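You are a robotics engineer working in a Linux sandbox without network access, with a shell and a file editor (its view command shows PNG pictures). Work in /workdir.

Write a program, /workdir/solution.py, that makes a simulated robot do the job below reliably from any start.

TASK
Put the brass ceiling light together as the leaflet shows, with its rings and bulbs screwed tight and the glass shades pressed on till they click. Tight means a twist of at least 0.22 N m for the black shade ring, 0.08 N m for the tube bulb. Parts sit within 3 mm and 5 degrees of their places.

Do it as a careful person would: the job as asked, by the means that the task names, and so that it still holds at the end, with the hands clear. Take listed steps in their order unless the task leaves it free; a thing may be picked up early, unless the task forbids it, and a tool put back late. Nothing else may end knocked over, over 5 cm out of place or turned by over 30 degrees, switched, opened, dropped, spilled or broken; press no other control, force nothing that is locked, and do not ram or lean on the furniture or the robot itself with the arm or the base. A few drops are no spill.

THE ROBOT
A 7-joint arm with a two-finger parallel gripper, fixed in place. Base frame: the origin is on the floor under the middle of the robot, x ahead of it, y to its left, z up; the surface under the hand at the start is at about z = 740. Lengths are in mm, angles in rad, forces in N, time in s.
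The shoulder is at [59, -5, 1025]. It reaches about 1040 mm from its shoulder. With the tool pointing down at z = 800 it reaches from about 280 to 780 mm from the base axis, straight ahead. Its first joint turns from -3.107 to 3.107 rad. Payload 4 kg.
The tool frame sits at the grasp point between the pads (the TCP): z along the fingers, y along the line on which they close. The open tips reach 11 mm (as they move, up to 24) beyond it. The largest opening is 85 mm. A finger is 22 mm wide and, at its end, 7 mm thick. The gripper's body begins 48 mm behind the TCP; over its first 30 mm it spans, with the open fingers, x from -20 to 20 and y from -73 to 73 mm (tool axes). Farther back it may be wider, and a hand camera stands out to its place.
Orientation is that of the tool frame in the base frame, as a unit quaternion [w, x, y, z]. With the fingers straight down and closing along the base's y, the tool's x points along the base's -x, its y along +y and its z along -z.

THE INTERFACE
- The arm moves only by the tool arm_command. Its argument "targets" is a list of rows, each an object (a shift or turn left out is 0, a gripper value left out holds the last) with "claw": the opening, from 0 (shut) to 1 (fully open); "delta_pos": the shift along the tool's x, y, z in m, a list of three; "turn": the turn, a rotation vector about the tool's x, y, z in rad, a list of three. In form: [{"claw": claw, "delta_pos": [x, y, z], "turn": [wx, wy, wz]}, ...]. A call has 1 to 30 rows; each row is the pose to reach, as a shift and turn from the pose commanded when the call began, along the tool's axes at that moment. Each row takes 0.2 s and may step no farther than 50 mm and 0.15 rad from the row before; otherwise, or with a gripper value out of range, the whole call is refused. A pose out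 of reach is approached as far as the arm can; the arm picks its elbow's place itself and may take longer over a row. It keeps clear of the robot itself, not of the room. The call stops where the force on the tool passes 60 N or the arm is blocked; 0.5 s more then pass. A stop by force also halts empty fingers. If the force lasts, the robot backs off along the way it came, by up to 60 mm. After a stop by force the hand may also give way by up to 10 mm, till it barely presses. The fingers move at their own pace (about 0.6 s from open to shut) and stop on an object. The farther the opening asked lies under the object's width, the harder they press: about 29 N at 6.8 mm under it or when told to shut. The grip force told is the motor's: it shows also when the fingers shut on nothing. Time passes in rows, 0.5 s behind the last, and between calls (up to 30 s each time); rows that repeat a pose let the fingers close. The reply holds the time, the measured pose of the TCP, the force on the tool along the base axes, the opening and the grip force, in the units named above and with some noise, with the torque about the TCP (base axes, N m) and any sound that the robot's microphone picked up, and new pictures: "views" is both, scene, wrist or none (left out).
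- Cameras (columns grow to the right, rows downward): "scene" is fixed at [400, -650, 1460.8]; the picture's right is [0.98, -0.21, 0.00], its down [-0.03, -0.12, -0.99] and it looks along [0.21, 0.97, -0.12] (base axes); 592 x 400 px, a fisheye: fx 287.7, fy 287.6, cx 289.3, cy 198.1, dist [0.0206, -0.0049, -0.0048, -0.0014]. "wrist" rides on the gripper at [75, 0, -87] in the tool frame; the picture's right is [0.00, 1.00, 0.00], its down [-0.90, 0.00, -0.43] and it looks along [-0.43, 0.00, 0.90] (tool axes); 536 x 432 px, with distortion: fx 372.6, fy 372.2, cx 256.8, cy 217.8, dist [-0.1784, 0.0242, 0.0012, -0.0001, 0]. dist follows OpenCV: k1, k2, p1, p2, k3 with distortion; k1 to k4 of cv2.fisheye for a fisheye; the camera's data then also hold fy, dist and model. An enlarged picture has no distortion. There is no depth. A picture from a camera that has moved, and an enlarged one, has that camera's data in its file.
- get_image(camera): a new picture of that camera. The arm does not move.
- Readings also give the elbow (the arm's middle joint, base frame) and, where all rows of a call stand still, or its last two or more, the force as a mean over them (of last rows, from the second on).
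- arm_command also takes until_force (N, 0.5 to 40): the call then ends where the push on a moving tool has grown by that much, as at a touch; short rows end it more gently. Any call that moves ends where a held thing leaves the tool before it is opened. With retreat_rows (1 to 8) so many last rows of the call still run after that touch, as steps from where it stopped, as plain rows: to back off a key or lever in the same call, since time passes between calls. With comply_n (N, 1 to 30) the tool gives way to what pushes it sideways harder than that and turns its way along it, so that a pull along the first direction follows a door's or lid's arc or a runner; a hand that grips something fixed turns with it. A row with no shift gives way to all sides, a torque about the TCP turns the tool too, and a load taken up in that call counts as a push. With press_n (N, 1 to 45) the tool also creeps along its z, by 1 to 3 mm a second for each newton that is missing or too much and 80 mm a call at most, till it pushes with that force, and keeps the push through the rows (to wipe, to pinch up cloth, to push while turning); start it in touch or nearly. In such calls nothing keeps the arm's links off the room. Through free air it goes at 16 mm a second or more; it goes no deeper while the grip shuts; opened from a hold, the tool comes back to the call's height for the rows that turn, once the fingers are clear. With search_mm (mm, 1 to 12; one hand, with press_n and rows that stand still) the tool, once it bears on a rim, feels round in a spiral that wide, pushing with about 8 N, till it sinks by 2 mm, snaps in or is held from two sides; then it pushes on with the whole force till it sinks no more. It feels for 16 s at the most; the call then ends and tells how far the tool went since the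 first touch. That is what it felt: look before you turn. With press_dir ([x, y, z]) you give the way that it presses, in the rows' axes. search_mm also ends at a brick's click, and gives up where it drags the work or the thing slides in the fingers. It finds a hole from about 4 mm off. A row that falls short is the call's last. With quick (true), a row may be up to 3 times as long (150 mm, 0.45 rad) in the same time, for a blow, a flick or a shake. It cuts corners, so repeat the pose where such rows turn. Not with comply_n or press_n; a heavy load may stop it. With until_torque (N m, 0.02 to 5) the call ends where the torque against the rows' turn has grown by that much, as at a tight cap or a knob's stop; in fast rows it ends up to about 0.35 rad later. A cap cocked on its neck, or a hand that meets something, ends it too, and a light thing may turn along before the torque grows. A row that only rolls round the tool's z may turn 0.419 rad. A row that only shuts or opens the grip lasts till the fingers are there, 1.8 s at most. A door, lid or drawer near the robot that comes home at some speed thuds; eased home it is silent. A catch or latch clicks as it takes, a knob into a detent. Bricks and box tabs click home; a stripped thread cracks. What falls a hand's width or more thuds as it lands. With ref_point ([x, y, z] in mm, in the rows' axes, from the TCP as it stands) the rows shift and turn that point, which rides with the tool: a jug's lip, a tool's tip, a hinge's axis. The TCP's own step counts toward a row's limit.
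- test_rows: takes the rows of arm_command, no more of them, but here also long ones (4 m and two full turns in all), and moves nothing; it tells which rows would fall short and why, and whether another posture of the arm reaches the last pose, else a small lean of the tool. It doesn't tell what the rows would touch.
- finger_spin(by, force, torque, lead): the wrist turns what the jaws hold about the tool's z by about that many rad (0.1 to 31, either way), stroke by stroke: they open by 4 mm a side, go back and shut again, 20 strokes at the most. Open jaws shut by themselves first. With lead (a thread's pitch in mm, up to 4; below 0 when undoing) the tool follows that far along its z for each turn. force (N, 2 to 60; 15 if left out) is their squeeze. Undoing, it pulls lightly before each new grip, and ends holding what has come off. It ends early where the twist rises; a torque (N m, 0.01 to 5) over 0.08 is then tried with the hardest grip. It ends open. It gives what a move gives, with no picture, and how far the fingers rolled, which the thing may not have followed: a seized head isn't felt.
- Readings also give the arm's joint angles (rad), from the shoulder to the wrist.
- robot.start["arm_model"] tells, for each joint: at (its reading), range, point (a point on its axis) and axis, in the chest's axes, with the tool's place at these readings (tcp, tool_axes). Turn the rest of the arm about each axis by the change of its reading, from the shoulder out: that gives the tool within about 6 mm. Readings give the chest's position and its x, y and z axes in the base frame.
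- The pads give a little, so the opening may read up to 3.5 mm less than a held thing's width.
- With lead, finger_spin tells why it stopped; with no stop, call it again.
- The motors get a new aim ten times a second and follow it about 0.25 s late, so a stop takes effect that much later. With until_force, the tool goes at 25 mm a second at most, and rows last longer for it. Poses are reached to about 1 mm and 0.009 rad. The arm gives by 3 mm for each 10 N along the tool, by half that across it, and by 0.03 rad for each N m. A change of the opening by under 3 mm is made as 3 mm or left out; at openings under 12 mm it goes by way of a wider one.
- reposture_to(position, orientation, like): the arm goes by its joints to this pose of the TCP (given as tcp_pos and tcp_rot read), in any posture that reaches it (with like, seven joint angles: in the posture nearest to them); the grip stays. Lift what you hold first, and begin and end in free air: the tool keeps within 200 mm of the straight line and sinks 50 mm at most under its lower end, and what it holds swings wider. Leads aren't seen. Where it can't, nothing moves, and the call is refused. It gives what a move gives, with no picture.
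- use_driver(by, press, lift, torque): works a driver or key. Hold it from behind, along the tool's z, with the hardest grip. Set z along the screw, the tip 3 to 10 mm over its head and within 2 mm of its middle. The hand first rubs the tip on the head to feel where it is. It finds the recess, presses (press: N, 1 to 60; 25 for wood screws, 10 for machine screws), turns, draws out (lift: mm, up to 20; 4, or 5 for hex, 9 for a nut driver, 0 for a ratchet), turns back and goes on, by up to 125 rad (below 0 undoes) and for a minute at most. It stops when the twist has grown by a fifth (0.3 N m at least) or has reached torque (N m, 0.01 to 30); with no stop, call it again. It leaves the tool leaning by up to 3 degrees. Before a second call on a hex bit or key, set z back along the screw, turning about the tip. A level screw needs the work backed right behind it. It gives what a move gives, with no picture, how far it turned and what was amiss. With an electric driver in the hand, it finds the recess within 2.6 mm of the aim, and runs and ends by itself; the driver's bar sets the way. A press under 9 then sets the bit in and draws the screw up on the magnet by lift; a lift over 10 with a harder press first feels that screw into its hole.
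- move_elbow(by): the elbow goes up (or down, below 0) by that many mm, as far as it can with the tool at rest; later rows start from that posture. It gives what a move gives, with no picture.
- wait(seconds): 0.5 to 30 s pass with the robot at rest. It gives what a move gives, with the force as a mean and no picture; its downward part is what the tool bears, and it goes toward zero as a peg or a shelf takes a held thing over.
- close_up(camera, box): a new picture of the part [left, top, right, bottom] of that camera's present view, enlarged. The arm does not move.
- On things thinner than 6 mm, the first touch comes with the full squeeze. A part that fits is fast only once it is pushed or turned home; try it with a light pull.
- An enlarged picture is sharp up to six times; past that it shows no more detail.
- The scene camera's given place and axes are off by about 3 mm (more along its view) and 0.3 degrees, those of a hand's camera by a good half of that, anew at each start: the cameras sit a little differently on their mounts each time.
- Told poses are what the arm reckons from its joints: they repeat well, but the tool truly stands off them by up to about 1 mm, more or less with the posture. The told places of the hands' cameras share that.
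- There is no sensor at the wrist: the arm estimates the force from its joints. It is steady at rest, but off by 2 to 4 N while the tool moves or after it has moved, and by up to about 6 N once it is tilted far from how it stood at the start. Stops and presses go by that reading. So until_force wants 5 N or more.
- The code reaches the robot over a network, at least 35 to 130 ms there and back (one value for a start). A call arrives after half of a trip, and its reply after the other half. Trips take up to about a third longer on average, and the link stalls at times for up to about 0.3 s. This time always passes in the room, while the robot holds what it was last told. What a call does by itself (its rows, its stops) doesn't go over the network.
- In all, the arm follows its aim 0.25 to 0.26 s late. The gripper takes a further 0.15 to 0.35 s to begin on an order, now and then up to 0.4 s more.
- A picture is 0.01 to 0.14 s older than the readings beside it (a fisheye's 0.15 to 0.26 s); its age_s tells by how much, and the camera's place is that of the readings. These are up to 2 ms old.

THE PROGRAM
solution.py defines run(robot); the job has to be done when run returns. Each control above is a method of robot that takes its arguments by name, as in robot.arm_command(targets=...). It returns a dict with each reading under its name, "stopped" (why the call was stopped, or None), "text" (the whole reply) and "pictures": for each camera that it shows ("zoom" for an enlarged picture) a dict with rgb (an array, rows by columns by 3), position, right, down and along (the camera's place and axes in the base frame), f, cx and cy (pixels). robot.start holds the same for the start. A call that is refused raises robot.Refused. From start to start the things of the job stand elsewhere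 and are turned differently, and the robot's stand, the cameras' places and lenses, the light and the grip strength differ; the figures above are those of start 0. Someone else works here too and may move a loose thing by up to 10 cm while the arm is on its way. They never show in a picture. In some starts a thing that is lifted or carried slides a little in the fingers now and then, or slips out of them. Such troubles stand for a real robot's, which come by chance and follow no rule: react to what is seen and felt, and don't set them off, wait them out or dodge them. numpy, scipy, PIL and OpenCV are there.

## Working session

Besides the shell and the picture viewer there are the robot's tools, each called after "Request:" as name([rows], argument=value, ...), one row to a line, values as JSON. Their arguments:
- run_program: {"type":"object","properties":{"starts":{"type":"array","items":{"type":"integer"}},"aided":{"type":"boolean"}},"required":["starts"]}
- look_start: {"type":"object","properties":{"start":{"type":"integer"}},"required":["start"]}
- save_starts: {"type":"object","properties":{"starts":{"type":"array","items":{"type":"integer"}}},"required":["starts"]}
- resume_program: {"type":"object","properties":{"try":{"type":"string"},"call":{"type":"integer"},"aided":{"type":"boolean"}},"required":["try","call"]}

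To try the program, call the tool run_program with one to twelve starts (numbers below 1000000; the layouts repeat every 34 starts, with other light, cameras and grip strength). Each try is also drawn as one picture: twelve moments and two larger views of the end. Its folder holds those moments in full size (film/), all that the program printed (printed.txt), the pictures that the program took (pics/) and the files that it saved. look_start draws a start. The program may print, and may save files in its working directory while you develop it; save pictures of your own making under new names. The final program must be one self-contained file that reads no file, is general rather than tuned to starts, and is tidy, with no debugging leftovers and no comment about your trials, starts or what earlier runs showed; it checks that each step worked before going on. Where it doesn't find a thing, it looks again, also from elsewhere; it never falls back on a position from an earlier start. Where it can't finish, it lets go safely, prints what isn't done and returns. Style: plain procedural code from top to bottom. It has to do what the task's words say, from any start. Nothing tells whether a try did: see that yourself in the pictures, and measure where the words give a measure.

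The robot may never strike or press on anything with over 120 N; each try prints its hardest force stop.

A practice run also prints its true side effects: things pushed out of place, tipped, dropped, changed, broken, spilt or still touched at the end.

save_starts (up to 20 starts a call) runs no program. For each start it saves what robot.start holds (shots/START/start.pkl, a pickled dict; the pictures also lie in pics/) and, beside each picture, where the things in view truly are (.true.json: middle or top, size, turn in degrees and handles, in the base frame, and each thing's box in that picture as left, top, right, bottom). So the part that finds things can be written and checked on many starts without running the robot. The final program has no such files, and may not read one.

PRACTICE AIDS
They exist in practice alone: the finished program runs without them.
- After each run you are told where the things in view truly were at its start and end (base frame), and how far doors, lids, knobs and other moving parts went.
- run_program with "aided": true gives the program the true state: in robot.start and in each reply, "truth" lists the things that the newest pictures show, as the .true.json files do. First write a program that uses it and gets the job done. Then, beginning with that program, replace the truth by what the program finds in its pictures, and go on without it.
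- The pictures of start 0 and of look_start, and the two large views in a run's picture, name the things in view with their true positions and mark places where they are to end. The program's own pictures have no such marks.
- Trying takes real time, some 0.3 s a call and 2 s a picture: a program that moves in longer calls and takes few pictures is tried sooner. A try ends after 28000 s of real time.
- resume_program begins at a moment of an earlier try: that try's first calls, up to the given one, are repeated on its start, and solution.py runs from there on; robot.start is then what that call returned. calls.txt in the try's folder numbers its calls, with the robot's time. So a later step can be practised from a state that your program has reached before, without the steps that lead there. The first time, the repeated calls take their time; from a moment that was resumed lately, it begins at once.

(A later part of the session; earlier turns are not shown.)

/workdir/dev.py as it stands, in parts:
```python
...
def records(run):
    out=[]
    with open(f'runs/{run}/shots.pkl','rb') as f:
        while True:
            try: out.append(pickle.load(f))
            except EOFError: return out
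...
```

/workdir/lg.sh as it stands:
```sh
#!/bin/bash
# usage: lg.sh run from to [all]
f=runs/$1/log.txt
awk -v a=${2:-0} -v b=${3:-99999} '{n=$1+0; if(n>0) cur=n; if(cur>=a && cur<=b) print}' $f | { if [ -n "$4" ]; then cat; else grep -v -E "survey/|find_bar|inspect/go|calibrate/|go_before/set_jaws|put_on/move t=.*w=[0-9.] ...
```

```bash
cd /workdir; for s in 9 24 1; do echo == $s; grep -v -E "^ *[0-9]+ [a-z_<]" runs/026_start$s/log.txt | grep -v -E "^ *[0-9]+  t=" | cut -c1-200; done; tail -12 runs/026_start9/log.txt | cut -c1-200
```

```text
== 9
739.8755964818445 {'rack': {'c': array([562.13, 168.08, 740.  ]), 'axes': array([[ 1.  , -0.01,  0.  ],
       [ 0.01,  1.  ,  0.  ],
       [ 0.  ,  0.  ,  1.  ]]), 'half': array([90., 28., 27.])}, 'leaflet': {'c': array([872.32, -79.39, 826.76]), 'axes': array([[ 0.87, -0.1 ,  0.48],
       [ 0.09,  0.99,  0.05],
       [-0.48,  0.  ,  0.88]]), 'half': array([ 60., 218., 178.])}} {'c': array([639.14, -88.63, 739.88]), 'yaw': np.float64(1.481856969538053)}
goto [570.58 -24.28 859.62] True
   truth brass light bar [638.0, -90.0, 779.0] -95.0 0
depth 3 thickness 0.2853470325540748 [-0.6 -0.5  3. ]
depth 8 thickness 12.253781097656702 [-4.   0.1  0.5]
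depth 13 thickness 11.899773171329787 [-2.   1.  -0.1]
depth 18 thickness 14.770546496847732 [-2.1  0.1 -0.2]
depth 23 thickness 14.67982396154591 [-2.1  0.3  1.2]
   truth brass light bar [638.0, -90.0, 779.0] -95.0 0
goto [562.48 106.08 860.74] True
   truth bulb rack [560.0, 165.0, 753.0] -90.0 0
depth 3 thickness 8.585625250936804 [-0.5 -0.4  1.9]
depth 8 thickness 0.3863185927206594 [ 0.  -0.1  0.9]
depth 13 thickness 1.1823630657481452 [-1.  -0.3  1.3]
depth 18 thickness 1.3857394670446546 [1.4 0.4 0. ]
depth 23 thickness 1.484611356054426 [-0.2  0.1  1. ]
   truth bulb rack [560.0, 180.0, 753.0] -90.0 0
[578.77 220.38 752.38] [-1.    0.07  0.  ]
goto [570.55 217.45 839.09] True
   truth tube bulb [578.0, 220.0, 752.0] 90.0 90
   truth tube bulb [415.0, -61.0, 752.0] 78.0 90
   truth tube bulb [718.0, 198.0, 752.0] 102.0 90
   truth bulb rack [560.0, 180.0, 753.0] -90.0 0
touch [-0.25 -0.15 -1.29] [-0.2  0.8  0.4]
rolled [ 1.45 17.55 -1.69] [-0.1  0.5 -0.8]
   truth tube bulb [578.0, 220.0, 752.0] 90.0 90
   truth tube bulb [415.0, -61.0, 752.0] 78.0 90
   truth tube bulb [718.0, 198.0, 752.0] 102.0 90
   truth bulb rack [560.0, 180.0, 753.0] -90.0 0
   truth tube bulb [578.0, 220.0, 752.0] 90.0 90
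   truth tube bulb [415.0, -61.0, 752.0] 78.0 90
   truth tube bulb [718.0, 198.0, 752.0] 102.0 90
   truth bulb rack [560.0, 180.0, 753.0] -90.0 0
cpu 26.47790935
== 24
739.982362280523 {'rack': {'c': array([609.94, 266.89, 740.  ]), 'axes': array([[1., 0., 0.],
       [0., 1., 0.],
       [0., 0., 1.]]), 'half': array([90., 28., 27.])}, 'leaflet': {'c': array([918.95,  78.64, 826.76]), 'axes': array([[ 0.87, -0.1 ,  0.48],
       [ 0.09,  0.99,  0.05],
       [-0.48,  0.  ,  0.88]]), 'half': array([ 60., 218., 178.])}} {'c': array([572.44,   9.55, 739.98]), 'yaw': np.float64(1.5330214843833738)}
goto [500.68  70.3  859.73] True
   truth brass light bar [571.0, 9.0, 779.0] -92.0 0
depth 3 thickness 0.31587869334173924 [-3.9  0.6  2.4]
depth 8 thickness 11.895511969090979 [-3.4 -0.1  0.6]
depth 13 thickness 14.497433755261046 [-1.7 -0.5  0.2]
depth 18 thickness 14.720926315283574 [-2.   0.   0.6]
depth 23 thickness 14.748124122785828 [-2.2  1.1  0.5]
   truth brass light bar [571.0, 9.0, 779.0] -92.0 0
goto [609.94 204.89 860.74] True
   truth bulb rack [610.0, 265.0, 753.0] -90.0 0
depth 3 thickness 1.4930826679675313 [-1.2 -2.8 -0.1]
depth 8 thickness -0.4069173320324815 [ 0.8 -1.9  5.8]
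depth 13 thickness -0.5569173320324801 [-0.5 -0.5  4.7]
depth 18 thickness 0.7430826679675313 [-0.8 -1.9  3.5]
depth 23 thickness -0.4069173320324708 [-1.  -3.   6.9]
   truth bulb rack [610.0, 272.0, 753.0] -90.0 0
[579.2  221.35 752.48] [0.99 0.14 0.  ]
goto [586.63 225.92 839.2 ] True
   truth tube bulb [577.0, 220.0, 753.0] -83.0 90
   truth tube bulb [430.0, 294.0, 752.0] -128.0 90
   truth tube bulb [725.0, 115.0, 752.0] -48.0 90
   truth bulb rack [610.0, 272.0, 753.0] -90.0 0
touch [-0.33  0.58 -1.3 ] [0.5 0.8 2.8]
rolled [  2.07 -18.02  -0.4 ] [-2.3  2.3  4. ]
   truth tube bulb [579.0, 209.0, 753.0] -83.0 90
   truth tube bulb [430.0, 294.0, 752.0] -128.0 90
   truth tube bulb [725.0, 115.0, 752.0] -48.0 90
   truth bulb rack [610.0, 272.0, 753.0] -90.0 0
   truth tube bulb [579.0, 209.0, 753.0] -83.0 90
   truth tube bulb [430.0, 294.0, 752.0] -128.0 90
   truth tube bulb [725.0, 115.0, 752.0] -48.0 90
   truth bulb rack [610.0, 272.0, 753.0] -90.0 0
cpu 25.127751942
== 1
740.888658216074 {'rack': {'c': array([606.98, 367.06, 740.  ]), 'axes': array([[1., 0., 0.],
       [0., 1., 0.],
       [0., 0., 1.]]), 'half': array([90., 28., 27.])}, 'leaflet': {'c': array([920.5 , 137.59, 826.76]), 'axes': array([[ 0.88, -0.05,  0.48],
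       [ 0.05,  1.  ,  0.03],
       [-0.48,  0.  ,  0.88]]), 'half': array([ 60., 218., 178.])}} {'c': array([562.37, 149.86, 740.89]), 'yaw': np.float64(1.5727761708940393)}
goto [488.25 207.71 860.63] True
   truth brass light bar [563.0, 150.0, 779.0] -90.0 0
depth 3 thickness 0.8524932886120347 [ 3.1 -0.6  0.1]
depth 8 thickness 1.8515010153404035 [-0.4  0.4 -0.4]
depth 13 thickness 6.250700454699064 [-1.3  1.2  1.6]
depth 18 thickness 12.95147965253187 [ 0.5 -1.  -0.9]
depth 23 thickness 13.150093370589726 [ 0.3  0.  -0.7]
   truth brass light bar [563.0, 150.0, 779.0] -90.0 0
goto [606.98 305.06 860.74] True
   truth bulb rack [610.0, 365.0, 753.0] -90.0 0
depth 3 thickness 1.2625195293045515 [ 0.9 -2.5  1.8]
depth 8 thickness 15.862519529304574 [1.2 0.8 1.7]
depth 13 thickness 16.362519529304574 [-0.2  1.1  1.9]
depth 18 thickness 21.51251952930455 [1.3 0.  3.2]
depth 23 thickness 15.112519529304542 [ 1.1 -0.3  2.7]
   truth bulb rack [610.0, 372.0, 753.0] -90.0 0
[727.92 359.25 753.39] [0.44 0.9  0.  ]
goto [728.26 367.97 840.11] False
goto [728.26 367.97 840.11] False
   truth tube bulb [700.0, 164.0, 752.0] 113.0 90
   truth tube bulb [463.0, 288.0, 752.0] -60.0 90
   truth tube bulb [728.0, 359.0, 752.0] -116.0 90
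   truth bulb rack [610.0, 372.0, 753.0] -90.0 0
touch [-14.86  -9.17  16.49] [ 0.6 -1.2  0.7]
rolled [-14.56 -11.57  16.19] [ 1.9 -0.6 -1.4]
   truth tube bulb [700.0, 164.0, 752.0] 113.0 90
   truth tube bulb [463.0, 288.0, 752.0] -60.0 90
   truth tube bulb [728.0, 359.0, 752.0] -116.0 90
   truth bulb rack [610.0, 372.0, 753.0] -90.0 0
   truth tube bulb [700.0, 164.0, 752.0] 113.0 90
   truth tube bulb [463.0, 288.0, 752.0] -60.0 90
   truth tube bulb [728.0, 359.0, 752.0] -116.0 90
   truth bulb rack [610.0, 372.0, 753.0] -90.0 0
cpu 24.945888602999997
  85 <module>/tr t=192 p=[571.6, 235.3, 837.5] F=[0.3, 0.2, 0.5] w=0.0 {'views': 'wrist'}  ['mean force: [0.3, 0.16, 0.46]']
   truth tube bulb [578.0, 220.0, 752.0] 90.0 90
   truth tube bulb [415.0, -61.0, 752.0] 78.0 90
   truth tube bulb [718.0, 198.0, 752.0] 102.0 90
   truth bulb rack [560.0, 180.0, 753.0] -90.0 0
  86 _run_code/<module> t=196 p=[571.6, 235.3, 837.5] F=[0.3, 0.2, 0.5] w=0.0 {'seconds': 3}  ['mean force: [0.3, 0.16, 0.49]']
  87 <module>/tr t=196 p=[571.6, 235.3, 837.5] F=[0.3, 0.2, 0.5] w=0.0 {'views': 'wrist'}  ['mean force: [0.31, 0.16, 0.48]']
   truth tube bulb [578.0, 220.0, 752.0] 90.0 90
   truth tube bulb [415.0, -61.0, 752.0] 78.0 90
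   truth tube bulb [718.0, 198.0, 752.0] 102.0 90
   truth bulb rack [560.0, 180.0, 753.0] -90.0 0
cpu 26.47790935
```

```bash
cd /workdir
cat > tmp/p7.py <<'E'
exec(open('dev.py').read())
R=records('021_start7'); last=None
for r in R:
    T=sorted(tuple(t['centre']) for t in r['truth'] if 'green' in t['name'])
    L=sorted(tuple(t['c'].round()) for t in r['state']['loose'] if t['kind']=='shade')
    if r['n']<290: print(r['n'],r['who'][-25:],T,np.array(L).tolist() if L!=last else '')
    last=L
E
python3 tmp/p7.py | cut -c1-220
```

```text
4 vey/find_bar/inspect/look [(344.0, 280.0, 769.0), (471.0, -19.0, 769.0), (762.0, 96.0, 769.0)] []
6 vey/find_bar/inspect/look [(344.0, 280.0, 769.0), (471.0, -19.0, 769.0), (762.0, 96.0, 769.0)] 
8 emble/survey/inspect/look [(344.0, 280.0, 769.0), (471.0, -19.0, 769.0), (762.0, 96.0, 769.0)] 
10 emble/survey/inspect/look [(344.0, 280.0, 769.0), (471.0, -19.0, 769.0), (762.0, 96.0, 769.0)] 
12 emble/survey/inspect/look [(344.0, 280.0, 769.0), (471.0, -19.0, 769.0), (762.0, 96.0, 769.0)] 
14 emble/survey/inspect/look [(344.0, 280.0, 769.0), (471.0, -19.0, 769.0), (762.0, 96.0, 769.0)] 
16 emble/survey/inspect/look [(344.0, 280.0, 769.0), (471.0, -19.0, 769.0), (762.0, 96.0, 769.0)] 
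18 emble/survey/inspect/look [(344.0, 280.0, 769.0), (471.0, -19.0, 769.0), (762.0, 96.0, 769.0)] 
20 emble/survey/inspect/look [(344.0, 280.0, 769.0), (471.0, -19.0, 769.0), (762.0, 96.0, 769.0)] 
22 emble/survey/inspect/look [(344.0, 280.0, 769.0), (471.0, -19.0, 769.0), (762.0, 96.0, 769.0)] 
24 emble/survey/inspect/look [(344.0, 280.0, 769.0), (471.0, -19.0, 769.0), (762.0, 96.0, 769.0)] 
26 emble/survey/inspect/look [(344.0, 280.0, 769.0), (471.0, -19.0, 769.0), (762.0, 96.0, 769.0)] 
28 le/calibrate/inspect/look [(344.0, 280.0, 769.0), (471.0, -19.0, 769.0), (762.0, 96.0, 769.0)] [[343.0, 279.0, 769.0], [470.0, -18.0, 769.0], [759.0, 97.0, 769.0]]
30 le/calibrate/inspect/look [(344.0, 280.0, 769.0), (471.0, -19.0, 769.0), (762.0, 96.0, 769.0)] 
32 le/calibrate/inspect/look [(344.0, 280.0, 769.0), (471.0, -19.0, 769.0), (762.0, 96.0, 769.0)] 
34 le/calibrate/inspect/look [(344.0, 280.0, 769.0), (471.0, -19.0, 769.0), (762.0, 96.0, 769.0)] 
37 three/take_part/pick/look [(344.0, 280.0, 769.0), (471.0, -19.0, 769.0), (762.0, 96.0, 769.0)] [[343.0, 279.0, 770.0], [470.0, -18.0, 770.0], [759.0, 97.0, 770.0]]
42 three/take_part/pick/look [(344.0, 280.0, 769.0), (471.0, -19.0, 769.0), (762.0, 96.0, 769.0)] 
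44 three/take_part/pick/look [(344.0, 280.0, 769.0), (471.0, -19.0, 769.0), (762.0, 96.0, 769.0)] 
48 three/put_on/measure_held [(344.0, 280.0, 769.0), (471.0, -19.0, 769.0), (762.0, 96.0, 769.0)] 
52 e/mount_three/put_on/look [(344.0, 280.0, 769.0), (471.0, -19.0, 769.0), (762.0, 96.0, 769.0)] 
56 measure_seat/inspect/look [(344.0, 280.0, 769.0), (471.0, -19.0, 769.0), (762.0, 96.0, 769.0)] 
59 three/take_part/pick/look [(344.0, 280.0, 769.0), (471.0, -19.0, 769.0), (762.0, 96.0, 769.0)] 
64 three/take_part/pick/look [(344.0, 280.0, 769.0), (471.0, -19.0, 769.0), (762.0, 96.0, 769.0)] 
66 three/take_part/pick/look [(344.0, 280.0, 769.0), (471.0, -19.0, 769.0), (762.0, 96.0, 769.0)] 
70 three/put_on/measure_held [(344.0, 280.0, 769.0), (471.0, -19.0, 769.0), (762.0, 96.0, 769.0)] 
74 e/mount_three/put_on/look [(344.0, 280.0, 769.0), (471.0, -19.0, 769.0), (762.0, 96.0, 769.0)] 
78 measure_seat/inspect/look [(344.0, 280.0, 769.0), (471.0, -19.0, 769.0), (762.0, 96.0, 769.0)] 
82 three/take_part/pick/look [(344.0, 280.0, 769.0), (471.0, -19.0, 769.0), (762.0, 96.0, 769.0)] 
87 three/take_part/pick/look [(344.0, 280.0, 769.0), (471.0, -19.0, 769.0), (762.0, 96.0, 769.0)] 
89 three/take_part/pick/look [(344.0, 280.0, 769.0), (471.0, -19.0, 769.0), (762.0, 96.0, 769.0)] 
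91 three/put_on/measure_held [(344.0, 280.0, 769.0), (471.0, -19.0, 769.0), (762.0, 96.0, 769.0)] 
95 e/mount_three/put_on/look [(344.0, 280.0, 769.0), (471.0, -19.0, 769.0), (762.0, 96.0, 769.0)] 
99 measure_seat/inspect/look [(344.0, 280.0, 769.0), (471.0, -19.0, 769.0), (762.0, 96.0, 769.0)] 
102 three/take_part/pick/look [(344.0, 280.0, 769.0), (471.0, -19.0, 769.0), (762.0, 96.0, 769.0)] 
107 three/take_part/pick/look [(344.0, 280.0, 769.0), (533.0, -15.0, 769.0), (762.0, 96.0, 769.0)] [[343.0, 279.0, 770.0], [470.0, -17.0, 770.0], [759.0, 97.0, 770.0]]
109 three/take_part/pick/look [(344.0, 280.0, 769.0), (533.0, -15.0, 769.0), (762.0, 96.0, 769.0)] 
113 three/put_on/measure_held [(344.0, 280.0, 769.0), (533.0, -15.0, 769.0), (762.0, 96.0, 769.0)] 
117 e/mount_three/put_on/look [(344.0, 280.0, 769.0), (533.0, -15.0, 769.0), (762.0, 96.0, 769.0)] 
128 measure_seat/inspect/look [(344.0, 280.0, 769.0), (533.0, -15.0, 769.0), (762.0, 96.0, 769.0)] 
132 three/take_part/pick/look [(344.0, 280.0, 769.0), (533.0, -15.0, 769.0), (762.0, 96.0, 769.0)] 
137 three/take_part/pick/look [(344.0, 280.0, 769.0), (533.0, -15.0, 769.0), (762.0, 96.0, 769.0)] 
139 three/take_part/pick/look [(344.0, 280.0, 769.0), (533.0, -15.0, 769.0), (762.0, 96.0, 769.0)] 
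143 three/put_on/measure_held [(344.0, 280.0, 769.0), (533.0, -15.0, 769.0), (762.0, 96.0, 769.0)] 
147 e/mount_three/put_on/look [(344.0, 280.0, 769.0), (533.0, -15.0, 769.0), (762.0, 96.0, 769.0)] 
158 measure_seat/inspect/look [(344.0, 280.0, 769.0), (533.0, -15.0, 769.0), (762.0, 96.0, 769.0)] 
161 three/take_part/pick/look [(344.0, 280.0, 769.0), (533.0, -15.0, 769.0), (762.0, 96.0, 769.0)] 
166 three/take_part/pick/look [(344.0, 280.0, 769.0), (533.0, -15.0, 769.0), (762.0, 96.0, 769.0)] 
168 three/take_part/pick/look [(344.0, 280.0, 769.0), (533.0, -15.0, 769.0), (762.0, 96.0, 769.0)] 
170 three/put_on/measure_held [(344.0, 280.0, 769.0), (533.0, -15.0, 769.0), (762.0, 96.0, 769.0)] 
174 e/mount_three/put_on/look [(344.0, 280.0, 769.0), (533.0, -15.0, 769.0), (762.0, 96.0, 769.0)] 
185 measure_seat/inspect/look [(344.0, 280.0, 769.0), (533.0, -15.0, 769.0), (762.0, 96.0, 769.0)] 
189 three/take_part/pick/look [(344.0, 280.0, 769.0), (533.0, -15.0, 769.0), (762.0, 96.0, 769.0)] 
194 three/take_part/pick/look [(344.0, 280.0, 769.0), (533.0, -15.0, 769.0), (762.0, 96.0, 769.0)] 
196 three/take_part/pick/look [(344.0, 280.0, 769.0), (533.0, -15.0, 769.0), (762.0, 96.0, 769.0)] 
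201 three/put_on/measure_held [(344.0, 280.0, 769.0), (533.0, -15.0, 769.0), (762.0, 96.0, 769.0)] 
205 e/mount_three/put_on/look [(344.0, 280.0, 769.0), (533.0, -15.0, 769.0), (762.0, 96.0, 769.0)] 
219 measure_seat/inspect/look [(344.0, 280.0, 769.0), (533.0, -15.0, 769.0), (762.0, 96.0, 769.0)] 
222 three/take_part/pick/look [(344.0, 280.0, 769.0), (533.0, -15.0, 769.0), (762.0, 96.0, 769.0)] 
227 three/take_part/pick/look [(344.0, 280.0, 769.0), (533.0, -15.0, 769.0), (762.0, 96.0, 769.0)] 
229 three/take_part/pick/look [(344.0, 280.0, 769.0), (533.0, -15.0, 769.0), (762.0, 96.0, 769.0)] 
234 three/put_on/measure_held [(344.0, 280.0, 769.0), (533.0, -15.0, 769.0), (762.0, 96.0, 769.0)] 
238 e/mount_three/put_on/look [(344.0, 280.0, 769.0), (533.0, -15.0, 769.0), (762.0, 96.0, 769.0)] 
252 measure_seat/inspect/look [(344.0, 280.0, 769.0), (533.0, -15.0, 769.0), (762.0, 96.0, 769.0)] 
255 three/take_part/pick/look [(344.0, 280.0, 769.0), (533.0, -15.0, 769.0), (762.0, 96.0, 769.0)] 
260 three/take_part/pick/look [(344.0, 281.0, 769.0), (533.0, -15.0, 769.0), (762.0, 96.0, 769.0)] [[470.0, -17.0, 770.0], [759.0, 97.0, 770.0]]
262 three/take_part/pick/look [(345.0, 280.0, 849.0), (533.0, -15.0, 769.0), (762.0, 96.0, 769.0)] 
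263 art/lay_down/measure_held [(344.0, 280.0, 849.0), (533.0, -15.0, 769.0), (762.0, 96.0, 769.0)] 
273 vey/find_bar/inspect/look [(-1092.0, 2450.0, -59999.0), (532.0, -16.0, 768.0), (762.0, 96.0, 769.0)] [[470.0, -17.0, 770.0], [643.0, -28.0, 770.0], [759.0, 97.0, 770.0]]
275 vey/find_bar/inspect/look [(-1092.0, 2450.0, -59999.0), (532.0, -16.0, 768.0), (762.0, 96.0, 769.0)] 
277 three/survey/inspect/look [(-1092.0, 2450.0, -59999.0), (532.0, -16.0, 768.0), (762.0, 96.0, 769.0)] 
279 three/survey/inspect/look [(-1092.0, 2450.0, -59999.0), (532.0, -16.0, 768.0), (762.0, 96.0, 769.0)] 
281 three/survey/inspect/look [(-1092.0, 2450.0, -59999.0), (532.0, -16.0, 768.0), (762.0, 96.0, 769.0)] 
283 three/survey/inspect/look [(-1092.0, 2450.0, -59999.0), (532.0, -16.0, 768.0), (762.0, 96.0, 769.0)] 
285 three/survey/inspect/look [(-1092.0, 2450.0, -59999.0), (532.0, -16.0, 768.0), (762.0, 96.0, 769.0)] 
287 three/survey/inspect/look [(-1092.0, 2450.0, -59999.0), (532.0, -16.0, 768.0), (762.0, 96.0, 769.0)] 
289 three/survey/inspect/look [(-1092.0, 2450.0, -59999.0), (532.0, -16.0, 768.0), (762.0, 96.0, 769.0)] 
```

```bash
cd /workdir; for s in 0 2 4 5 6 7 8 9 10 15 31 33; do echo "$s: $(grep -h '^underside' runs/021_start$s/log.txt | sed 's/underside //; s/(0, 0)//; s/gallery/g/; s/ring/r/; s/bulb/b/; s/shade/s/' | tr '\n' ' ')"; echo "     $(grep -h '^seat' runs/021_start$s/log.txt | sed 's/seat //; s/gallery/g/; s/ring/r/; s/bulb/b/; s/shade/s/' | tr '\n' '|')"; done; python3 tmp/h5.py 021 0 2 4 5 6 7 8 9 10 15 31 33 | cut -c1-150
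```

```text
0: g 40.2  g 40.3  g 40.4  r 62.9  r 62.7  r 62.8  b 68.0  b 69.1  b 67.0  s 53.2  s 53.8 (2.5, 0) s 52.7 (-2.5, 0) s 50.7  
     g 38.1 0.59 0.01|g 39.6 0.59 -0.06|g 37.1 0.64 0.08|r 54.7 0.71 0.75|r 55.0 0.74 0.86|r 54.5 0.7 0.66|b 60.1 0.58 0.5|b 59.3 0.55 0.58|b 59.4 0.58 0.65|s 47.8 0.58 0.74|s 46.2 0.55 0.67|s 47.4 0.54 0.73|s 48.6 0.53 0.66|s 49.4 0.55 0.74|
2: g 40.7  g 40.6  g 40.7  r 76.8  r 77.0 (2.5, 0) r 74.7 (-2.5, 0) r 64.0 (0, 2.5) r 65.2  r 62.9  b 68.8  b 68.7  b 69.1  s 52.7  s 49.6  s 51.8  
     g 41.4 0.65 -0.07|g 41.3 0.65 -0.05|g 39.6 0.58 -0.04|r 53.2 0.77 0.7|r 54.7 0.78 0.89|r 53.2 0.74 0.85|b 59.0 0.6 0.52|b 58.4 0.55 0.55|b 59.9 0.63 0.65|s 47.1 0.59 0.68|s 46.0 0.62 0.63|s 49.3 0.56 0.77|s 49.9 0.56 0.77|s 49.9 0.54 0.73|s 49.3 0.5 0.73|
4: g 40.3  g 40.5  g 40.6  r 63.1  r 63.0  r 62.8  b 67.2  b 67.9  b 68.4  s 51.4  s 50.3  
     g 40.7 0.58 0.0|g 39.9 0.55 -0.1|g 38.4 0.57 -0.11|r 54.7 0.73 0.69|r 55.1 0.75 0.87|r 54.3 0.75 0.7|b 59.6 0.62 0.6|b 61.1 0.63 0.55|b 59.5 0.59 0.62|s 46.8 0.61 0.66|s 49.6 0.52 0.6|s 49.2 0.56 0.69|s 49.1 0.53 0.61|s 49.8 0.54 0.69|
5: g 40.6  g 40.5  g 40.3  r 63.2  r 76.1  r 76.6 (2.5, 0) r 75.9 (-2.5, 0) r 75.5 (0, 2.5) r 76.1 (0, -2.5) r 76.0 (5, 0) r 75.3 (-5, 0) r 75.6 (3, 3) r 75.3 (-3, 3) r 76.4 (3, -3) r 75.4 (-3, -3) r 82.2  r 82.3 (2.5, 0) r 66.3 (-2.5, 0) r 59.5  b 65.8  b 64.2  b 64.4  s 50.2  s 47.4  
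     g 40.3 0.59 -0.06|g 36.3 0.64 -0.0|g 35.7 0.61 -0.06|g 39.7 0.53 -0.11|g 38.3 0.59 -0.11|r 54.4 0.74 0.68|r 55.0 0.76 0.69|r 55.0 0.7 0.85|b 59.6 0.62 0.55|b 59.9 0.58 0.57|b 60.3 0.65 0.45|s 48.8 0.63 0.77|s 47.4 0.51 0.51|s 48.2 0.54 0.51|s 48.2 0.51 0.51|s 47.4 0.53 0.51|
6: g 40.5  g 40.5  g 53.9  r 62.9  r 62.9  r 62.9  b 67.8  b 67.2  b 65.9  s 50.3  
     g 40.9 0.67 0.01|g 39.3 0.57 -0.07|g 36.8 0.61 -0.07|g 40.4 0.6 -0.06|r 53.6 0.76 0.78|r 53.5 0.77 0.9|r 53.6 0.76 0.73|b 59.6 0.59 0.56|b 60.8 0.61 0.63|b 59.3 0.6 0.59|s 49.5 0.58 0.64|s 50.2 0.57 0.72|s 49.6 0.53 0.66|s 51.0 0.56 0.71|
7: g 40.7  g 40.4  g 40.2  r 62.9  r 63.1  r 62.9  b 67.8  b 65.9  
     g 40.3 0.58 0.01|g 37.5 0.64 0.03|g 38.0 0.52 -0.02|r 54.7 0.72 0.74|r 54.5 0.72 0.88|r 55.0 0.7 0.64|b 59.0 0.62 0.63|b 59.3 0.62 0.63|
8: g 40.4  g 40.6  g 40.5  r 62.9  r 63.0  r 63.1  b 66.6  b 64.9  b 66.1  s 49.0  s 54.9  s 50.1 (2.5, 0) s 49.9  
     g 39.7 0.6 0.05|g 39.0 0.62 0.0|g 38.6 0.58 -0.01|r 53.9 0.74 0.71|r 54.9 0.72 0.77|r 53.6 0.75 0.68|b 59.0 0.62 0.57|b 60.0 0.6 0.63|b 59.9 0.61 0.44|s 46.6 0.59 0.64|s 47.3 0.54 0.49|s 47.7 0.56 0.76|s 47.4 0.56 0.76|s 48.2 0.55 0.71|s 48.2 0.56 0.71|
9: g 40.4  g 40.1  g 40.7  r 62.9  r 63.1  r 62.6  b 66.0  b 65.8  
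     g 39.1 0.58 0.06|g 40.7 0.56 0.03|g 39.4 0.59 -0.03|r 53.4 0.72 0.76|r 53.3 0.72 0.67|r 53.5 0.73 0.82|b 53.8 0.6 0.47|b 53.6 0.59 0.48|b 60.3 0.6 0.49|b 60.6 0.56 0.51|
10: g 40.7  g 40.4  g 40.6  r 62.7  r 62.9  r 63.0  b 67.9  b 67.9  b 69.3  s 49.9  
     g 41.1 0.58 -0.04|g 40.6 0.64 0.0|g 42.3 0.6 -0.06|r 53.2 0.75 0.8|r 52.6 0.74 0.74|r 54.7 0.75 0.87|b 59.7 0.61 0.58|b 57.7 0.52 0.59|b 60.2 0.61 0.65|s 50.4 0.54 0.59|s 50.5 0.54 0.69|s 49.9 0.49 0.63|s 50.3 0.52 0.71|
15: g 40.7  g 40.5  g 75.2  g 76.8 (2.5, 0) g 74.7 (-2.5, 0) g 46.6 (0, 2.5) r 64.7  r 62.9  r 63.2  b 67.8  b 68.6  b 68.9  
     g 40.8 0.6 -0.06|g 40.4 0.57 -0.07|g 39.7 0.63 -0.04|r 54.0 0.74 0.71|r 54.4 0.69 0.72|r 54.5 0.74 0.7|b 58.7 0.6 0.58|b 59.6 0.6 0.55|b 54.4 0.59 0.56|b 54.4 0.58 0.6|b 53.9 0.58 0.59|b 54.4 0.58 0.6|
31: g 40.4  g 40.4  g 38.5  r 62.8  r 62.8  r 63.0  b 66.6  b 65.3  
     g 40.7 0.58 -0.02|g 39.5 0.59 -0.04|g 39.7 0.51 -0.03|r 53.5 0.72 0.76|r 54.2 0.69 0.76|r 53.7 0.74 0.88|b 60.9 0.54 0.57|b 58.9 0.59 0.57|
33: g 40.8  g 40.5  g 40.5  r 63.0  r 62.9  r 63.0  b 67.6  b 68.0  
     g 38.3 0.63 -0.02|g 39.6 0.6 0.0|g 40.3 0.62 0.09|r 53.1 0.75 0.64|r 53.9 0.76 0.85|r 54.7 0.75 0.72|b 54.1 0.56 0.53|b 55.0 0.54 0.54|b 59.6 0.52 0.57|b 54.8 0.58 0.54|b 54.3 0.58 0.52|b 53.2 0.58 0.61|b 54.5 0.58 0.55|
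0 table 739.6 cam [ 0.2   1.29 -0.19] bias [-0.54 -0.16 -0.16] sd [0.8  0.33 0.63] 11
   n=358 /put_on/measure_held shade d=[-2.18 -0.04 -0.46] dtilt=0
2 table 739.5 cam [ 0.96  0.8  -0.17] bias [-1.28 -0.   -0.33] sd [0.73 0.57 0.35] 12
4 table 739.7 cam [ 0.04 -0.26 -2.52] bias [-0.12 -0.04 -0.4 ] sd [0.76 0.38 0.21] 12
   n=350 /put_on/measure_held shade d=[0.33 0.62 0.92] dtilt=3
5 table 742.6 cam [-1.31  2.03  0.83] bias [-0.51 -0.1   2.64] sd [0.95 0.42 0.46] 13
   n=207 ind_bar/inspect/look ring d=[-0.34 -0.82  2.25] dtilt=3
   n=209 ind_bar/inspect/look ring d=[-0.26 -0.79  2.18] dtilt=4
   n=211 /survey/inspect/look ring d=[-0.74 -0.76  1.99] dtilt=3
   n=213 /survey/inspect/look ring d=[-0.98 -0.11  1.55] dtilt=4
   n=215 /survey/inspect/look ring d=[-0.17 -0.12  1.58] dtilt=3
   n=217 /survey/inspect/look ring d=[-0.24 -0.66  1.84] dtilt=4
   n=219 /survey/inspect/look ring d=[-0.16 -0.39  2.09] dtilt=4
   n=221 /survey/inspect/look ring d=[-0.56  0.06  1.61] dtilt=3
   n=223 /survey/inspect/look ring d=[-0.55 -1.02  2.33] dtilt=3
   n=225 /survey/inspect/look ring d=[-0.32 -0.55  1.79] dtilt=3
   n=227 /survey/inspect/look ring d=[-0.21 -0.96  2.24] dtilt=3
   n=229 /survey/inspect/look ring d=[-0.66 -1.17  1.58] dtilt=4
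   n=231 /put_on/measure_held ring d=[-0.62 -0.43  2.5 ] dtilt=5
   n=236 ay_down/measure_held ring d=[-0.07 -1.45  3.88] dtilt=4
   n=314 ind_bar/inspect/look ring d=[-0.39  0.43 -0.18] dtilt=5
   n=316 ind_bar/inspect/look ring d=[-1.1  -0.3   0.09] dtilt=5
   n=319 /survey/inspect/look ring d=[-1.08  0.76  0.41] dtilt=5
   n=321 /survey/inspect/look ring d=[-0.96 -0.31 -0.17] dtilt=5
   n=323 /survey/inspect/look ring d=[-1.41  0.47 -0.27] dtilt=5
   n=325 /survey/inspect/look ring d=[-0.91  0.55  0.54] dtilt=5
   n=327 /survey/inspect/look ring d=[-0.38  0.42  0.32] dtilt=5
   n=329 /survey/inspect/look ring d=[-1.08  0.13 -0.39] dtilt=5
   n=331 /survey/inspect/look ring d=[-0.71  0.27  0.22] dtilt=14
   n=333 /survey/inspect/look ring d=[-1.15 -0.33  0.62] dtilt=14
   n=335 /survey/inspect/look ring d=[-1.21  0.54  0.37] dtilt=14
   n=337 /survey/inspect/look ring d=[-0.78  0.13 -0.31] dtilt=14
   n=339 /survey/inspect/look ring d=[-1.03  0.06 -0.43] dtilt=14
   n=341 /survey/inspect/look ring d=[-1.45 -0.15 -0.55] dtilt=14
   n=343 /survey/inspect/look ring d=[-1.26  0.45  0.25] dtilt=14
   n=345 /survey/inspect/look ring d=[-1.35 -0.43  0.45] dtilt=14
   n=347 /survey/inspect/look ring d=[-1.27 -0.14 -0.19] dtilt=14
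   n=349 /survey/inspect/look ring d=[-0.56 -0.68 -0.12] dtilt=14
   n=351 /survey/inspect/look ring d=[-1.06 -0.19  0.54] dtilt=14
   n=353 /survey/inspect/look ring d=[-1.15  0.39  0.29] dtilt=14
   n=355 /survey/inspect/look ring d=[-1.54  0.06  0.48] dtilt=14
   n=357 /put_on/measure_held ring d=[-1.48  0.44  0.5 ] dtilt=15
6 table 739.9 cam [-1.34  0.94  0.32] bias [ 0.91  0.1  -0.17] sd [0.64 0.39 0.19] 10
7 table 741.3 cam [ 0.2  -0.72  0.65] bias [ 0.66 -0.36  1.33] sd [0.66 0.28 0.21] 9
8 table 742.0 cam [ 0.3  -0.59  1.38] bias [0.17 0.19 2.27] sd [1.27 0.74 0.47] 12
   n=270 /put_on/measure_held bulb d=[ 0.32 -0.12 -2.62] dtilt=1
   n=310 /put_on/measure_held shade d=[-0.31  2.06  0.63] dtilt=0
   n=341 /take_part/pick/look shade d=[1.15 0.07 1.71] dtilt=1
9 table 739.9 cam [-0.69  1.14  0.09] bias [ 1.63 -0.37 -0.26] sd [0.75 0.16 0.3 ] 8
10 table 739.4 cam [-0.82 -0.46 -1.46] bias [-0.8   0.08 -0.55] sd [0.39 0.34 0.3 ] 10
15 table 739.3 cam [-0.52  0.17 -2.25] bias [-1.05  0.04 -0.71] sd [1.06 0.26 0.52] 11
   n=122 /put_on/measure_held ring d=[ 0.13 -0.1  -2.5 ] dtilt=0
31 table 741.4 cam [1.11 0.69 1.39] bias [-0.4   0.17  1.48] sd [0.71 0.44 0.63] 8
33 table 739.8 cam [-1.17  0.08 -0.17] bias [ 0.65  0.19 -0.08] sd [0.37 0.32 0.3 ] 8
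```

```bash
cd /workdir; cat tmp/h3.py; W=170 ./lg.sh 021_start5 56 205 | cut -c1-150
```

```text
exec(open('dev.py').read())
prev={"who":"","n":0}
for s in (0,2,19,30):
    last=None
    for r in records(f'020_start{s}'):
        st=r['state']
        if not st['bar'] or r['n']>290: continue
        T=[t for t in r.get('truth',[]) if t['name']=='brass light bar']
        if not T: continue
        key=tuple(st['bar']['c'].round(2))
        if key!=last: print(s,r['n'],prev['who'][-32:],prev['n'],'err',st['bar']['c'][:2]-T[0]['centre'][:2],'true',T[0]['centre'][:2],'yaw',round(math.degrees(st['bar']['yaw']),1),T[0]['yaw'],'table',round(st['table'],1),st['camera'][:3])
        last=key; prev=r
    prev=r
 56 measure_seat/inspect/look t=141 p=[589.0, -17.2, 932.8] F=[-2.3, 0.8, 0.2] w=74.4 
seat gallery 40.3 0.59 -0.06
 59 pick/look t=147 p=[474.2, 177.8, 864.8] F=[-2.3, 1.2, 1.8] w=78.5 
 62 pick/move t=154 p=[473.1, 172.8, 764.3] F=[-2.7, -0.1, 2.0] w=78.5 uf8 
 63 pick/set_jaws t=156 p=[473.1, 172.6, 764.3] F=[-3.1, -0.1, 2.2] w=57.1 
 64 pick/look t=156 p=[473.1, 172.6, 764.3] F=[-3.1, -0.1, 2.2] w=57.1 
 65 pick/move t=158 p=[472.5, 173.0, 844.4] F=[-2.0, -0.2, 0.2] w=57.1 
 66 pick/look t=159 p=[472.5, 173.0, 844.4] F=[-1.8, -0.2, 0.1] w=57.1 
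 70 put_on/measure_held t=165 p=[633.0, 84.5, 863.4] F=[-2.5, 1.4, 0.1] w=57.1 
held gallery [-0.92 -0.24 2.7 ] tilt 0 0
 73 put_on/move t=172 p=[633.2, 84.7, 804.3] F=[-3.2, 0.6, 1.3] w=57.1 uf7 TOUCH r23
underside gallery 40.5 (0, 0)
 74 put_on/look t=172 p=[633.2, 84.7, 804.3] F=[-3.3, 0.6, 1.4] w=57.1 
 75 put_on/let_go/set_jaws t=174 p=[633.2, 84.7, 804.3] F=[-3.2, 0.7, 1.2] w=74.4 
 76 put_on/let_go/withdraw/move t=175 p=[631.9, 84.3, 863.8] F=[-2.2, 1.8, -0.4] w=74.4 
 78 measure_seat/inspect/look t=178 p=[590.6, 84.6, 934.0] F=[-1.2, 0.2, 2.1] w=74.4 
seat gallery 36.3 0.64 -0.0
 79 press/reach_around/set_jaws t=179 p=[590.6, 84.6, 934.0] F=[-1.2, 0.2, 2.1] w=82.3 
 81 press/reach_around/move t=187 p=[632.9, 86.1, 799.7] F=[-3.9, 1.3, 1.5] w=82.3 uf8 
 82 press/set_jaws t=188 p=[633.6, 85.7, 800.4] F=[-2.7, 0.9, 1.1] w=57.1 
 83 press t=191 p=[633.8, 85.8, 800.4] F=[-6.3, 0.5, 10.9] w=57.1 {'press_n': 10} 
 84 press t=193 p=[633.9, 85.8, 800.4] F=[-6.3, 0.4, 10.8] w=57.1 {'press_n': 10} 
 85 press/move t=194 p=[633.9, 85.8, 800.4] F=[-5.6, 0.4, 9.3] w=57.1 
 86 press/set_jaws t=196 p=[633.7, 85.7, 800.4] F=[-2.5, 0.9, 1.1] w=85.2 
 87 press/move t=197 p=[633.2, 85.8, 860.8] F=[-1.7, 0.1, 0.9] w=85.2 
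 89 measure_seat/inspect/look t=201 p=[586.9, 88.3, 932.9] F=[-2.4, -1.0, 0.6] w=85.2 
seat gallery 35.7 0.61 -0.06
 90 press/reach_around/set_jaws t=202 p=[586.8, 88.3, 932.8] F=[-2.3, -1.1, 0.6] w=82.3 
 92 press/reach_around/move t=213 p=[632.4, 85.1, 799.2] F=[-1.8, 1.5, 3.1] w=82.3 uf8 
 93 press/set_jaws t=214 p=[632.5, 85.1, 799.4] F=[-2.3, 1.6, 2.5] w=56.9 
 94 press t=217 p=[633.4, 85.2, 799.5] F=[-5.0, 0.4, 10.1] w=56.9 {'press_n': 10} 
 95 press t=219 p=[633.4, 85.2, 799.5] F=[-4.8, 0.5, 10.1] w=56.9 {'press_n': 10} 
 96 press/move t=220 p=[633.4, 85.2, 799.5] F=[-3.0, 1.0, 8.2] w=56.9 
 97 press/set_jaws t=221 p=[633.3, 85.1, 799.5] F=[-2.5, 1.4, 2.4] w=85.2 
 98 press/move t=223 p=[633.1, 85.2, 861.3] F=[-2.2, 1.6, 0.8] w=85.2 
 100 measure_seat/inspect/look t=226 p=[648.3, 87.4, 939.5] F=[-0.8, 0.0, 2.3] w=85.2 
seat gallery 39.7 0.53 -0.11
 104 pick/look t=233 p=[493.5, -178.3, 864.1] F=[-2.5, 0.4, 3.1] w=78.5 
 107 pick/move t=240 p=[494.4, -178.3, 763.6] F=[-1.7, 0.1, 0.5] w=78.5 uf8 
 108 pick/set_jaws t=241 p=[494.7, -178.7, 764.3] F=[-1.0, -0.5, 0.9] w=0.0 
 109 pick/set_jaws t=243 p=[494.8, -178.7, 764.2] F=[-1.0, -1.5, 0.5] w=78.7 
 110 pick/move t=244 p=[494.4, -177.9, 865.0] F=[-1.6, 0.1, -1.9] w=78.7 
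 139 pick/look t=324 p=[495.9, -99.3, 863.8] F=[-1.9, 0.7, 0.9] w=78.5 
 142 pick/move t=330 p=[497.4, -99.0, 764.4] F=[-3.0, 0.5, -1.1] w=78.5 uf8 
 143 pick/set_jaws t=332 p=[497.3, -99.2, 764.4] F=[-2.6, -0.3, -0.3] w=57.6 
 144 pick/look t=333 p=[497.3, -99.2, 764.4] F=[-2.5, -0.2, -0.3] w=57.6 
 145 pick/move t=335 p=[497.4, -98.6, 844.0] F=[-1.7, 0.1, 0.5] w=57.6 
 146 pick/look t=336 p=[497.7, -98.5, 843.8] F=[-2.3, 0.4, 0.7] w=57.6 
 150 put_on/measure_held t=341 p=[633.5, -145.5, 863.4] F=[-2.2, 1.2, 1.3] w=57.6 
held gallery [ 0.44 -0.24 2.6 ] tilt 0 0
 153 put_on/move t=348 p=[634.5, -145.1, 804.2] F=[-2.4, 1.4, 1.0] w=57.6 uf7 TOUCH r23
underside gallery 40.3 (0, 0)
 154 put_on/look t=349 p=[634.5, -145.2, 804.2] F=[-2.3, 1.4, 1.1] w=57.6 
 155 put_on/let_go/set_jaws t=350 p=[634.6, -145.2, 804.2] F=[-2.2, 1.3, 1.0] w=74.9 
 156 put_on/let_go/withdraw/move t=351 p=[632.8, -145.0, 864.1] F=[-2.0, 1.1, 0.8] w=74.9 
 158 measure_seat/inspect/look t=355 p=[648.6, -154.6, 938.8] F=[-1.3, 1.3, 1.2] w=74.9 
seat gallery 38.3 0.59 -0.11
 161 pick/look t=362 p=[513.0, 254.7, 867.2] F=[-2.1, 0.5, 1.7] w=61.7 
 164 pick/move t=369 p=[515.0, 253.9, 766.6] F=[-1.9, 0.3, 0.9] w=61.7 uf8 
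 165 pick/set_jaws t=371 p=[515.0, 253.9, 766.9] F=[-1.9, 0.4, 0.9] w=42.0 
 166 pick/look t=372 p=[515.0, 253.9, 766.9] F=[-1.9, 0.4, 0.9] w=42.0 
 167 pick/move t=373 p=[514.7, 253.7, 847.1] F=[-2.8, -1.7, -0.1] w=42.0 
 168 pick/look t=374 p=[514.9, 253.9, 846.8] F=[-2.9, -2.2, 0.1] w=42.0 
 172 put_on/measure_held t=380 p=[634.9, -30.3, 866.6] F=[-2.6, 0.3, 1.7] w=42.0 
held ring [ 0.37 -0.99 3.3 ] tilt 0 0
 175 put_on/move t=385 p=[635.6, -30.7, 829.6] F=[-2.6, 1.1, 1.8] w=42.0 uf7 TOUCH r15
underside ring 63.2 (0, 0)
 176 put_on/look t=386 p=[635.6, -30.7, 829.6] F=[-2.5, 1.2, 1.8] w=42.0 
 177 put_on/let_go/set_jaws t=387 p=[636.1, -30.0, 829.4] F=[-2.5, 0.4, 0.8] w=60.0 
 178 put_on/let_go/withdraw/move t=388 p=[635.8, -30.3, 890.3] F=[-2.1, -0.5, 2.0] w=60.0 
 187 measure_seat/inspect/look t=495 p=[593.7, -21.3, 946.1] F=[-2.8, 0.3, 0.7] w=65.5 
seat ring 54.4 0.74 0.68
 190 pick/look t=500 p=[505.1, 63.8, 866.7] F=[-3.4, 1.0, 1.3] w=61.7 
 193 pick/move t=507 p=[505.1, 62.3, 766.9] F=[-2.0, 1.0, 2.1] w=61.7 uf8 
 194 pick/set_jaws t=508 p=[505.3, 62.7, 767.2] F=[-0.8, 0.4, 1.2] w=41.3 
 195 pick/look t=509 p=[505.3, 62.7, 767.2] F=[-0.8, 0.5, 1.2] w=41.3 
 196 pick/move t=511 p=[505.2, 62.8, 847.0] F=[-2.7, 1.5, 0.8] w=41.3 
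 197 pick/look t=512 p=[505.3, 62.7, 846.7] F=[-2.9, 1.5, 0.9] w=41.3 
 201 put_on/measure_held t=517 p=[632.9, 85.2, 866.6] F=[-2.7, 0.5, 1.9] w=41.3 
SLIDE ring [-1.94 0.69 3.01] tilt 0 0
 204 put_on/move t=522 p=[633.1, 83.5, 829.9] F=[-2.4, 0.3, 5.3] w=40.8 uf7 
```

```bash
cd /workdir; sed -n '/^ 201 /,/^ 237 /p' runs/021_start5/log.txt | grep -v -E "survey|find_bar|travel" | cut -c1-125 | sed 's/assemble.//; s/mount_three.//' | head -60;  sed -n '/^ 236 /,/^ 312 /p' runs/021_start5/log.txt | grep -E "put_on|underside|pick|held|SLIDE|lay" | cut -c1-125 | sed 's/assemble.//; s/mount_three.//' | head -70
```

```text
 201 put_on/measure_held t=517 p=[632.9, 85.2, 866.6] F=[-2.7, 0.5, 1.9] w=41.3 {'views': 'wrist'}  ['me
SLIDE ring [-1.94  0.69  3.01] tilt 0 0
 202 put_on/move t=518 p=[630.4, 84.2, 870.2] F=[-1.9, 1.1, 1.0] w=41.3   
 203 put_on/move t=518 p=[630.7, 83.3, 869.9] F=[-3.1, 1.2, 0.6] w=41.3   
 204 put_on/move t=522 p=[633.1, 83.5, 829.9] F=[-2.4, 0.3, 5.3] w=40.8 {'until_force': 7}  
 205 put_on/move t=523 p=[631.1, 87.0, 870.1] F=[-2.4, 1.9, 0.1] w=40.8   
 231 put_on/measure_held t=590 p=[632.0, 90.9, 869.7] F=[-0.9, 0.5, 1.0] w=40.8 {'views': 'wrist'}  ['me
held ring [0.01 0.09 2.1 ] tilt 5 0
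 232 put_on/move t=591 p=[631.4, 91.7, 869.3] F=[-1.2, 0.0, 1.0] w=40.8   
 233 put_on/move t=592 p=[632.2, 90.8, 869.5] F=[-2.8, 0.5, 1.0] w=40.8   
 234 put_on/move t=596 p=[632.1, 90.4, 831.0] F=[-2.2, -0.2, 7.0] w=40.3 {'until_force': 7}  
 235 put_on/move t=597 p=[632.3, 91.6, 866.8] F=[-2.4, 1.1, 2.6] w=40.8   
 236 lay_down/measure_held t=599 p=[631.2, 91.1, 865.1] F=[-2.3, 0.2, 1.4] w=40.8 {'views': 'wrist'}  ['
SLIDE ring [ 0.57 -0.93  3.48] tilt 4 0
 236 lay_down/measure_held t=599 p=[631.2, 91.1, 865.1] F=[-2.3, 0.2, 1.4] w=40.8 {'views': 'wrist'}  ['
SLIDE ring [ 0.57 -0.93  3.48] tilt 4 0
 238 lay_down/move t=606 p=[494.2, 296.4, 771.7] F=[-2.2, 2.1, 2.7] w=40.8 {'until_force': 7} STOP stopp
 239 lay_down/let_go/set_jaws t=608 p=[494.2, 296.4, 771.6] F=[-2.0, 2.1, 2.6] w=60.0   ['mean force: [-2.12, 2.1
 240 lay_down/let_go/withdraw/move t=609 p=[494.1, 296.3, 832.4] F=[-3.7, 0.3, 2.3] w=60.0   
 266 take_part/pick/go_before/set_jaws t=674 p=[656.6, 339.1, 1103.5] F=[-2.0, -1.6, 1.2] w=61.9   ['mean force: [-2.02, -1.5
 268 take_part/pick/look t=678 p=[490.9, 296.4, 866.8] F=[-1.7, 0.1, 1.6] w=61.9 {'views': 'wrist'}  ['mean force
 269 take_part/pick/go_before/set_jaws t=679 p=[491.0, 296.4, 866.9] F=[-1.7, 0.1, 1.6] w=61.9   ['mean force: [-1.72, 0.09, 
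 271 take_part/pick/move t=685 p=[492.6, 296.3, 767.1] F=[-2.1, 0.8, 0.2] w=61.9 {'until_force': 8}  
 272 take_part/pick/set_jaws t=686 p=[492.3, 296.1, 766.9] F=[-2.2, 0.9, 0.4] w=41.3   ['mean force: [-2.2, 0.85,
 273 take_part/pick/look t=687 p=[492.3, 296.1, 766.9] F=[-2.3, 0.8, 0.4] w=41.3 {'views': 'wrist'}  ['mean force
 274 take_part/pick/move t=689 p=[492.4, 296.1, 847.2] F=[-4.0, -0.9, -0.1] w=41.3   
 275 take_part/pick/look t=690 p=[492.4, 296.1, 846.7] F=[-3.9, -0.6, 0.2] w=41.3 {'views': 'wrist'}  ['mean forc
 277 put_on/measure_held t=693 p=[644.5, 96.2, 866.7] F=[-3.2, 1.6, 1.3] w=41.3 {'views': 'wrist'}  ['me
held ring [0.52 0.1  2.39] tilt 0 0
 278 put_on/move t=694 p=[644.5, 96.4, 866.2] F=[-2.9, 1.7, 0.3] w=41.3   
 279 put_on/move t=694 p=[644.3, 96.3, 866.4] F=[-2.9, 1.7, 0.3] w=41.3   
 280 put_on/move t=697 p=[644.6, 96.2, 842.5] F=[-2.5, 0.6, 2.1] w=41.3 {'until_force': 7} STOP stopped 
underside ring 76.1 (0, 0)
 281 put_on/move t=698 p=[644.4, 95.8, 846.6] F=[-2.7, 0.6, 0.6] w=41.3   
 282 put_on/move t=699 p=[641.5, 97.2, 846.6] F=[-1.6, 1.9, 1.1] w=41.3   
 283 put_on/move t=700 p=[641.7, 97.3, 843.0] F=[-3.5, 1.0, 1.3] w=41.3 {'until_force': 7} STOP stopped 
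underside ring 76.6 (2.5, 0)
 284 put_on/move t=701 p=[641.5, 97.2, 847.4] F=[-3.2, 1.0, 0.6] w=41.3   
 285 put_on/move t=702 p=[647.1, 96.0, 846.0] F=[-2.5, 0.7, 0.8] w=41.3   
 286 put_on/move t=704 p=[647.0, 96.0, 842.3] F=[-3.3, 1.7, 1.1] w=41.3 {'until_force': 7} STOP stopped 
underside ring 75.9 (-2.5, 0)
 287 put_on/move t=704 p=[646.8, 96.4, 846.1] F=[-3.6, 0.4, 1.1] w=41.3   
 288 put_on/move t=705 p=[644.4, 93.9, 846.3] F=[-1.7, 0.9, 2.0] w=41.3   
 289 put_on/move t=707 p=[644.5, 93.5, 841.9] F=[-2.5, 0.4, 1.8] w=41.3 {'until_force': 7} STOP stopped 
underside ring 75.5 (0, 2.5)
 290 put_on/move t=708 p=[643.6, 93.5, 845.9] F=[-3.1, 1.8, 0.9] w=41.3   
 291 put_on/move t=709 p=[645.1, 98.6, 846.2] F=[-2.9, 0.6, 0.7] w=41.3   
 292 put_on/move t=710 p=[645.0, 98.9, 842.5] F=[-2.9, 0.3, 1.6] w=41.3 {'until_force': 7} STOP stopped 
underside ring 76.1 (0, -2.5)
 293 put_on/move t=711 p=[644.7, 98.7, 846.9] F=[-3.0, 0.1, 1.1] w=41.3   
 294 put_on/move t=712 p=[640.0, 97.5, 847.0] F=[-2.8, 1.1, 0.9] w=41.3   
 295 put_on/move t=713 p=[639.4, 97.1, 842.4] F=[-3.0, 1.9, 2.3] w=41.3 {'until_force': 7} STOP stopped 
underside ring 76.0 (5, 0)
 296 put_on/move t=714 p=[639.4, 97.6, 846.0] F=[-3.1, 1.4, 1.5] w=41.3   
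 297 put_on/move t=715 p=[649.2, 95.0, 846.2] F=[-1.8, -0.2, 0.8] w=41.3   
 298 put_on/move t=716 p=[649.2, 94.9, 841.7] F=[-2.8, 2.0, 2.4] w=41.3 {'until_force': 7} STOP stopped 
underside ring 75.3 (-5, 0)
 299 put_on/move t=717 p=[649.3, 94.9, 845.2] F=[-3.4, 1.1, 1.3] w=41.3   
 300 put_on/move t=718 p=[640.7, 94.6, 845.8] F=[-2.3, 1.0, 0.9] w=41.3   
 301 put_on/move t=720 p=[641.3, 94.2, 842.0] F=[-1.4, 0.3, 2.6] w=41.3 {'until_force': 7} STOP stopped 
underside ring 75.6 (3, 3)
 302 put_on/move t=720 p=[641.2, 94.0, 846.3] F=[-2.0, 0.5, 0.3] w=41.3   
 303 put_on/move t=721 p=[646.6, 92.5, 846.0] F=[-3.3, 0.6, 0.6] w=41.3   
 304 put_on/move t=723 p=[646.4, 93.0, 841.7] F=[-1.9, -0.3, 2.2] w=41.3 {'until_force': 7} STOP stopped
underside ring 75.3 (-3, 3)
 305 put_on/move t=724 p=[646.1, 92.7, 845.7] F=[-1.6, 0.1, 0.5] w=41.3   
 306 put_on/move t=725 p=[642.9, 99.8, 845.1] F=[-4.2, 0.0, 0.6] w=41.3   
 307 put_on/move t=726 p=[642.9, 99.9, 842.8] F=[-2.9, -0.2, 1.8] w=41.3 {'until_force': 7} STOP stopped
underside ring 76.4 (3, -3)
 308 put_on/move t=727 p=[642.5, 100.6, 846.5] F=[-2.4, 0.3, 1.7] w=41.3   
 309 put_on/move t=728 p=[648.1, 98.3, 846.4] F=[-2.3, -0.5, 2.5] w=41.3   
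 310 put_on/move t=729 p=[648.5, 98.3, 841.8] F=[-2.5, 0.4, 3.5] w=41.3 {'until_force': 7} STOP stopped 
underside ring 75.4 (-3, -3)
 311 put_on/move t=730 p=[648.1, 98.7, 845.9] F=[-2.0, -1.1, 2.6] w=41.3   
 312 put_on/move t=731 p=[647.6, 98.8, 866.2] F=[-1.8, 0.9, -0.1] w=41.3   
```

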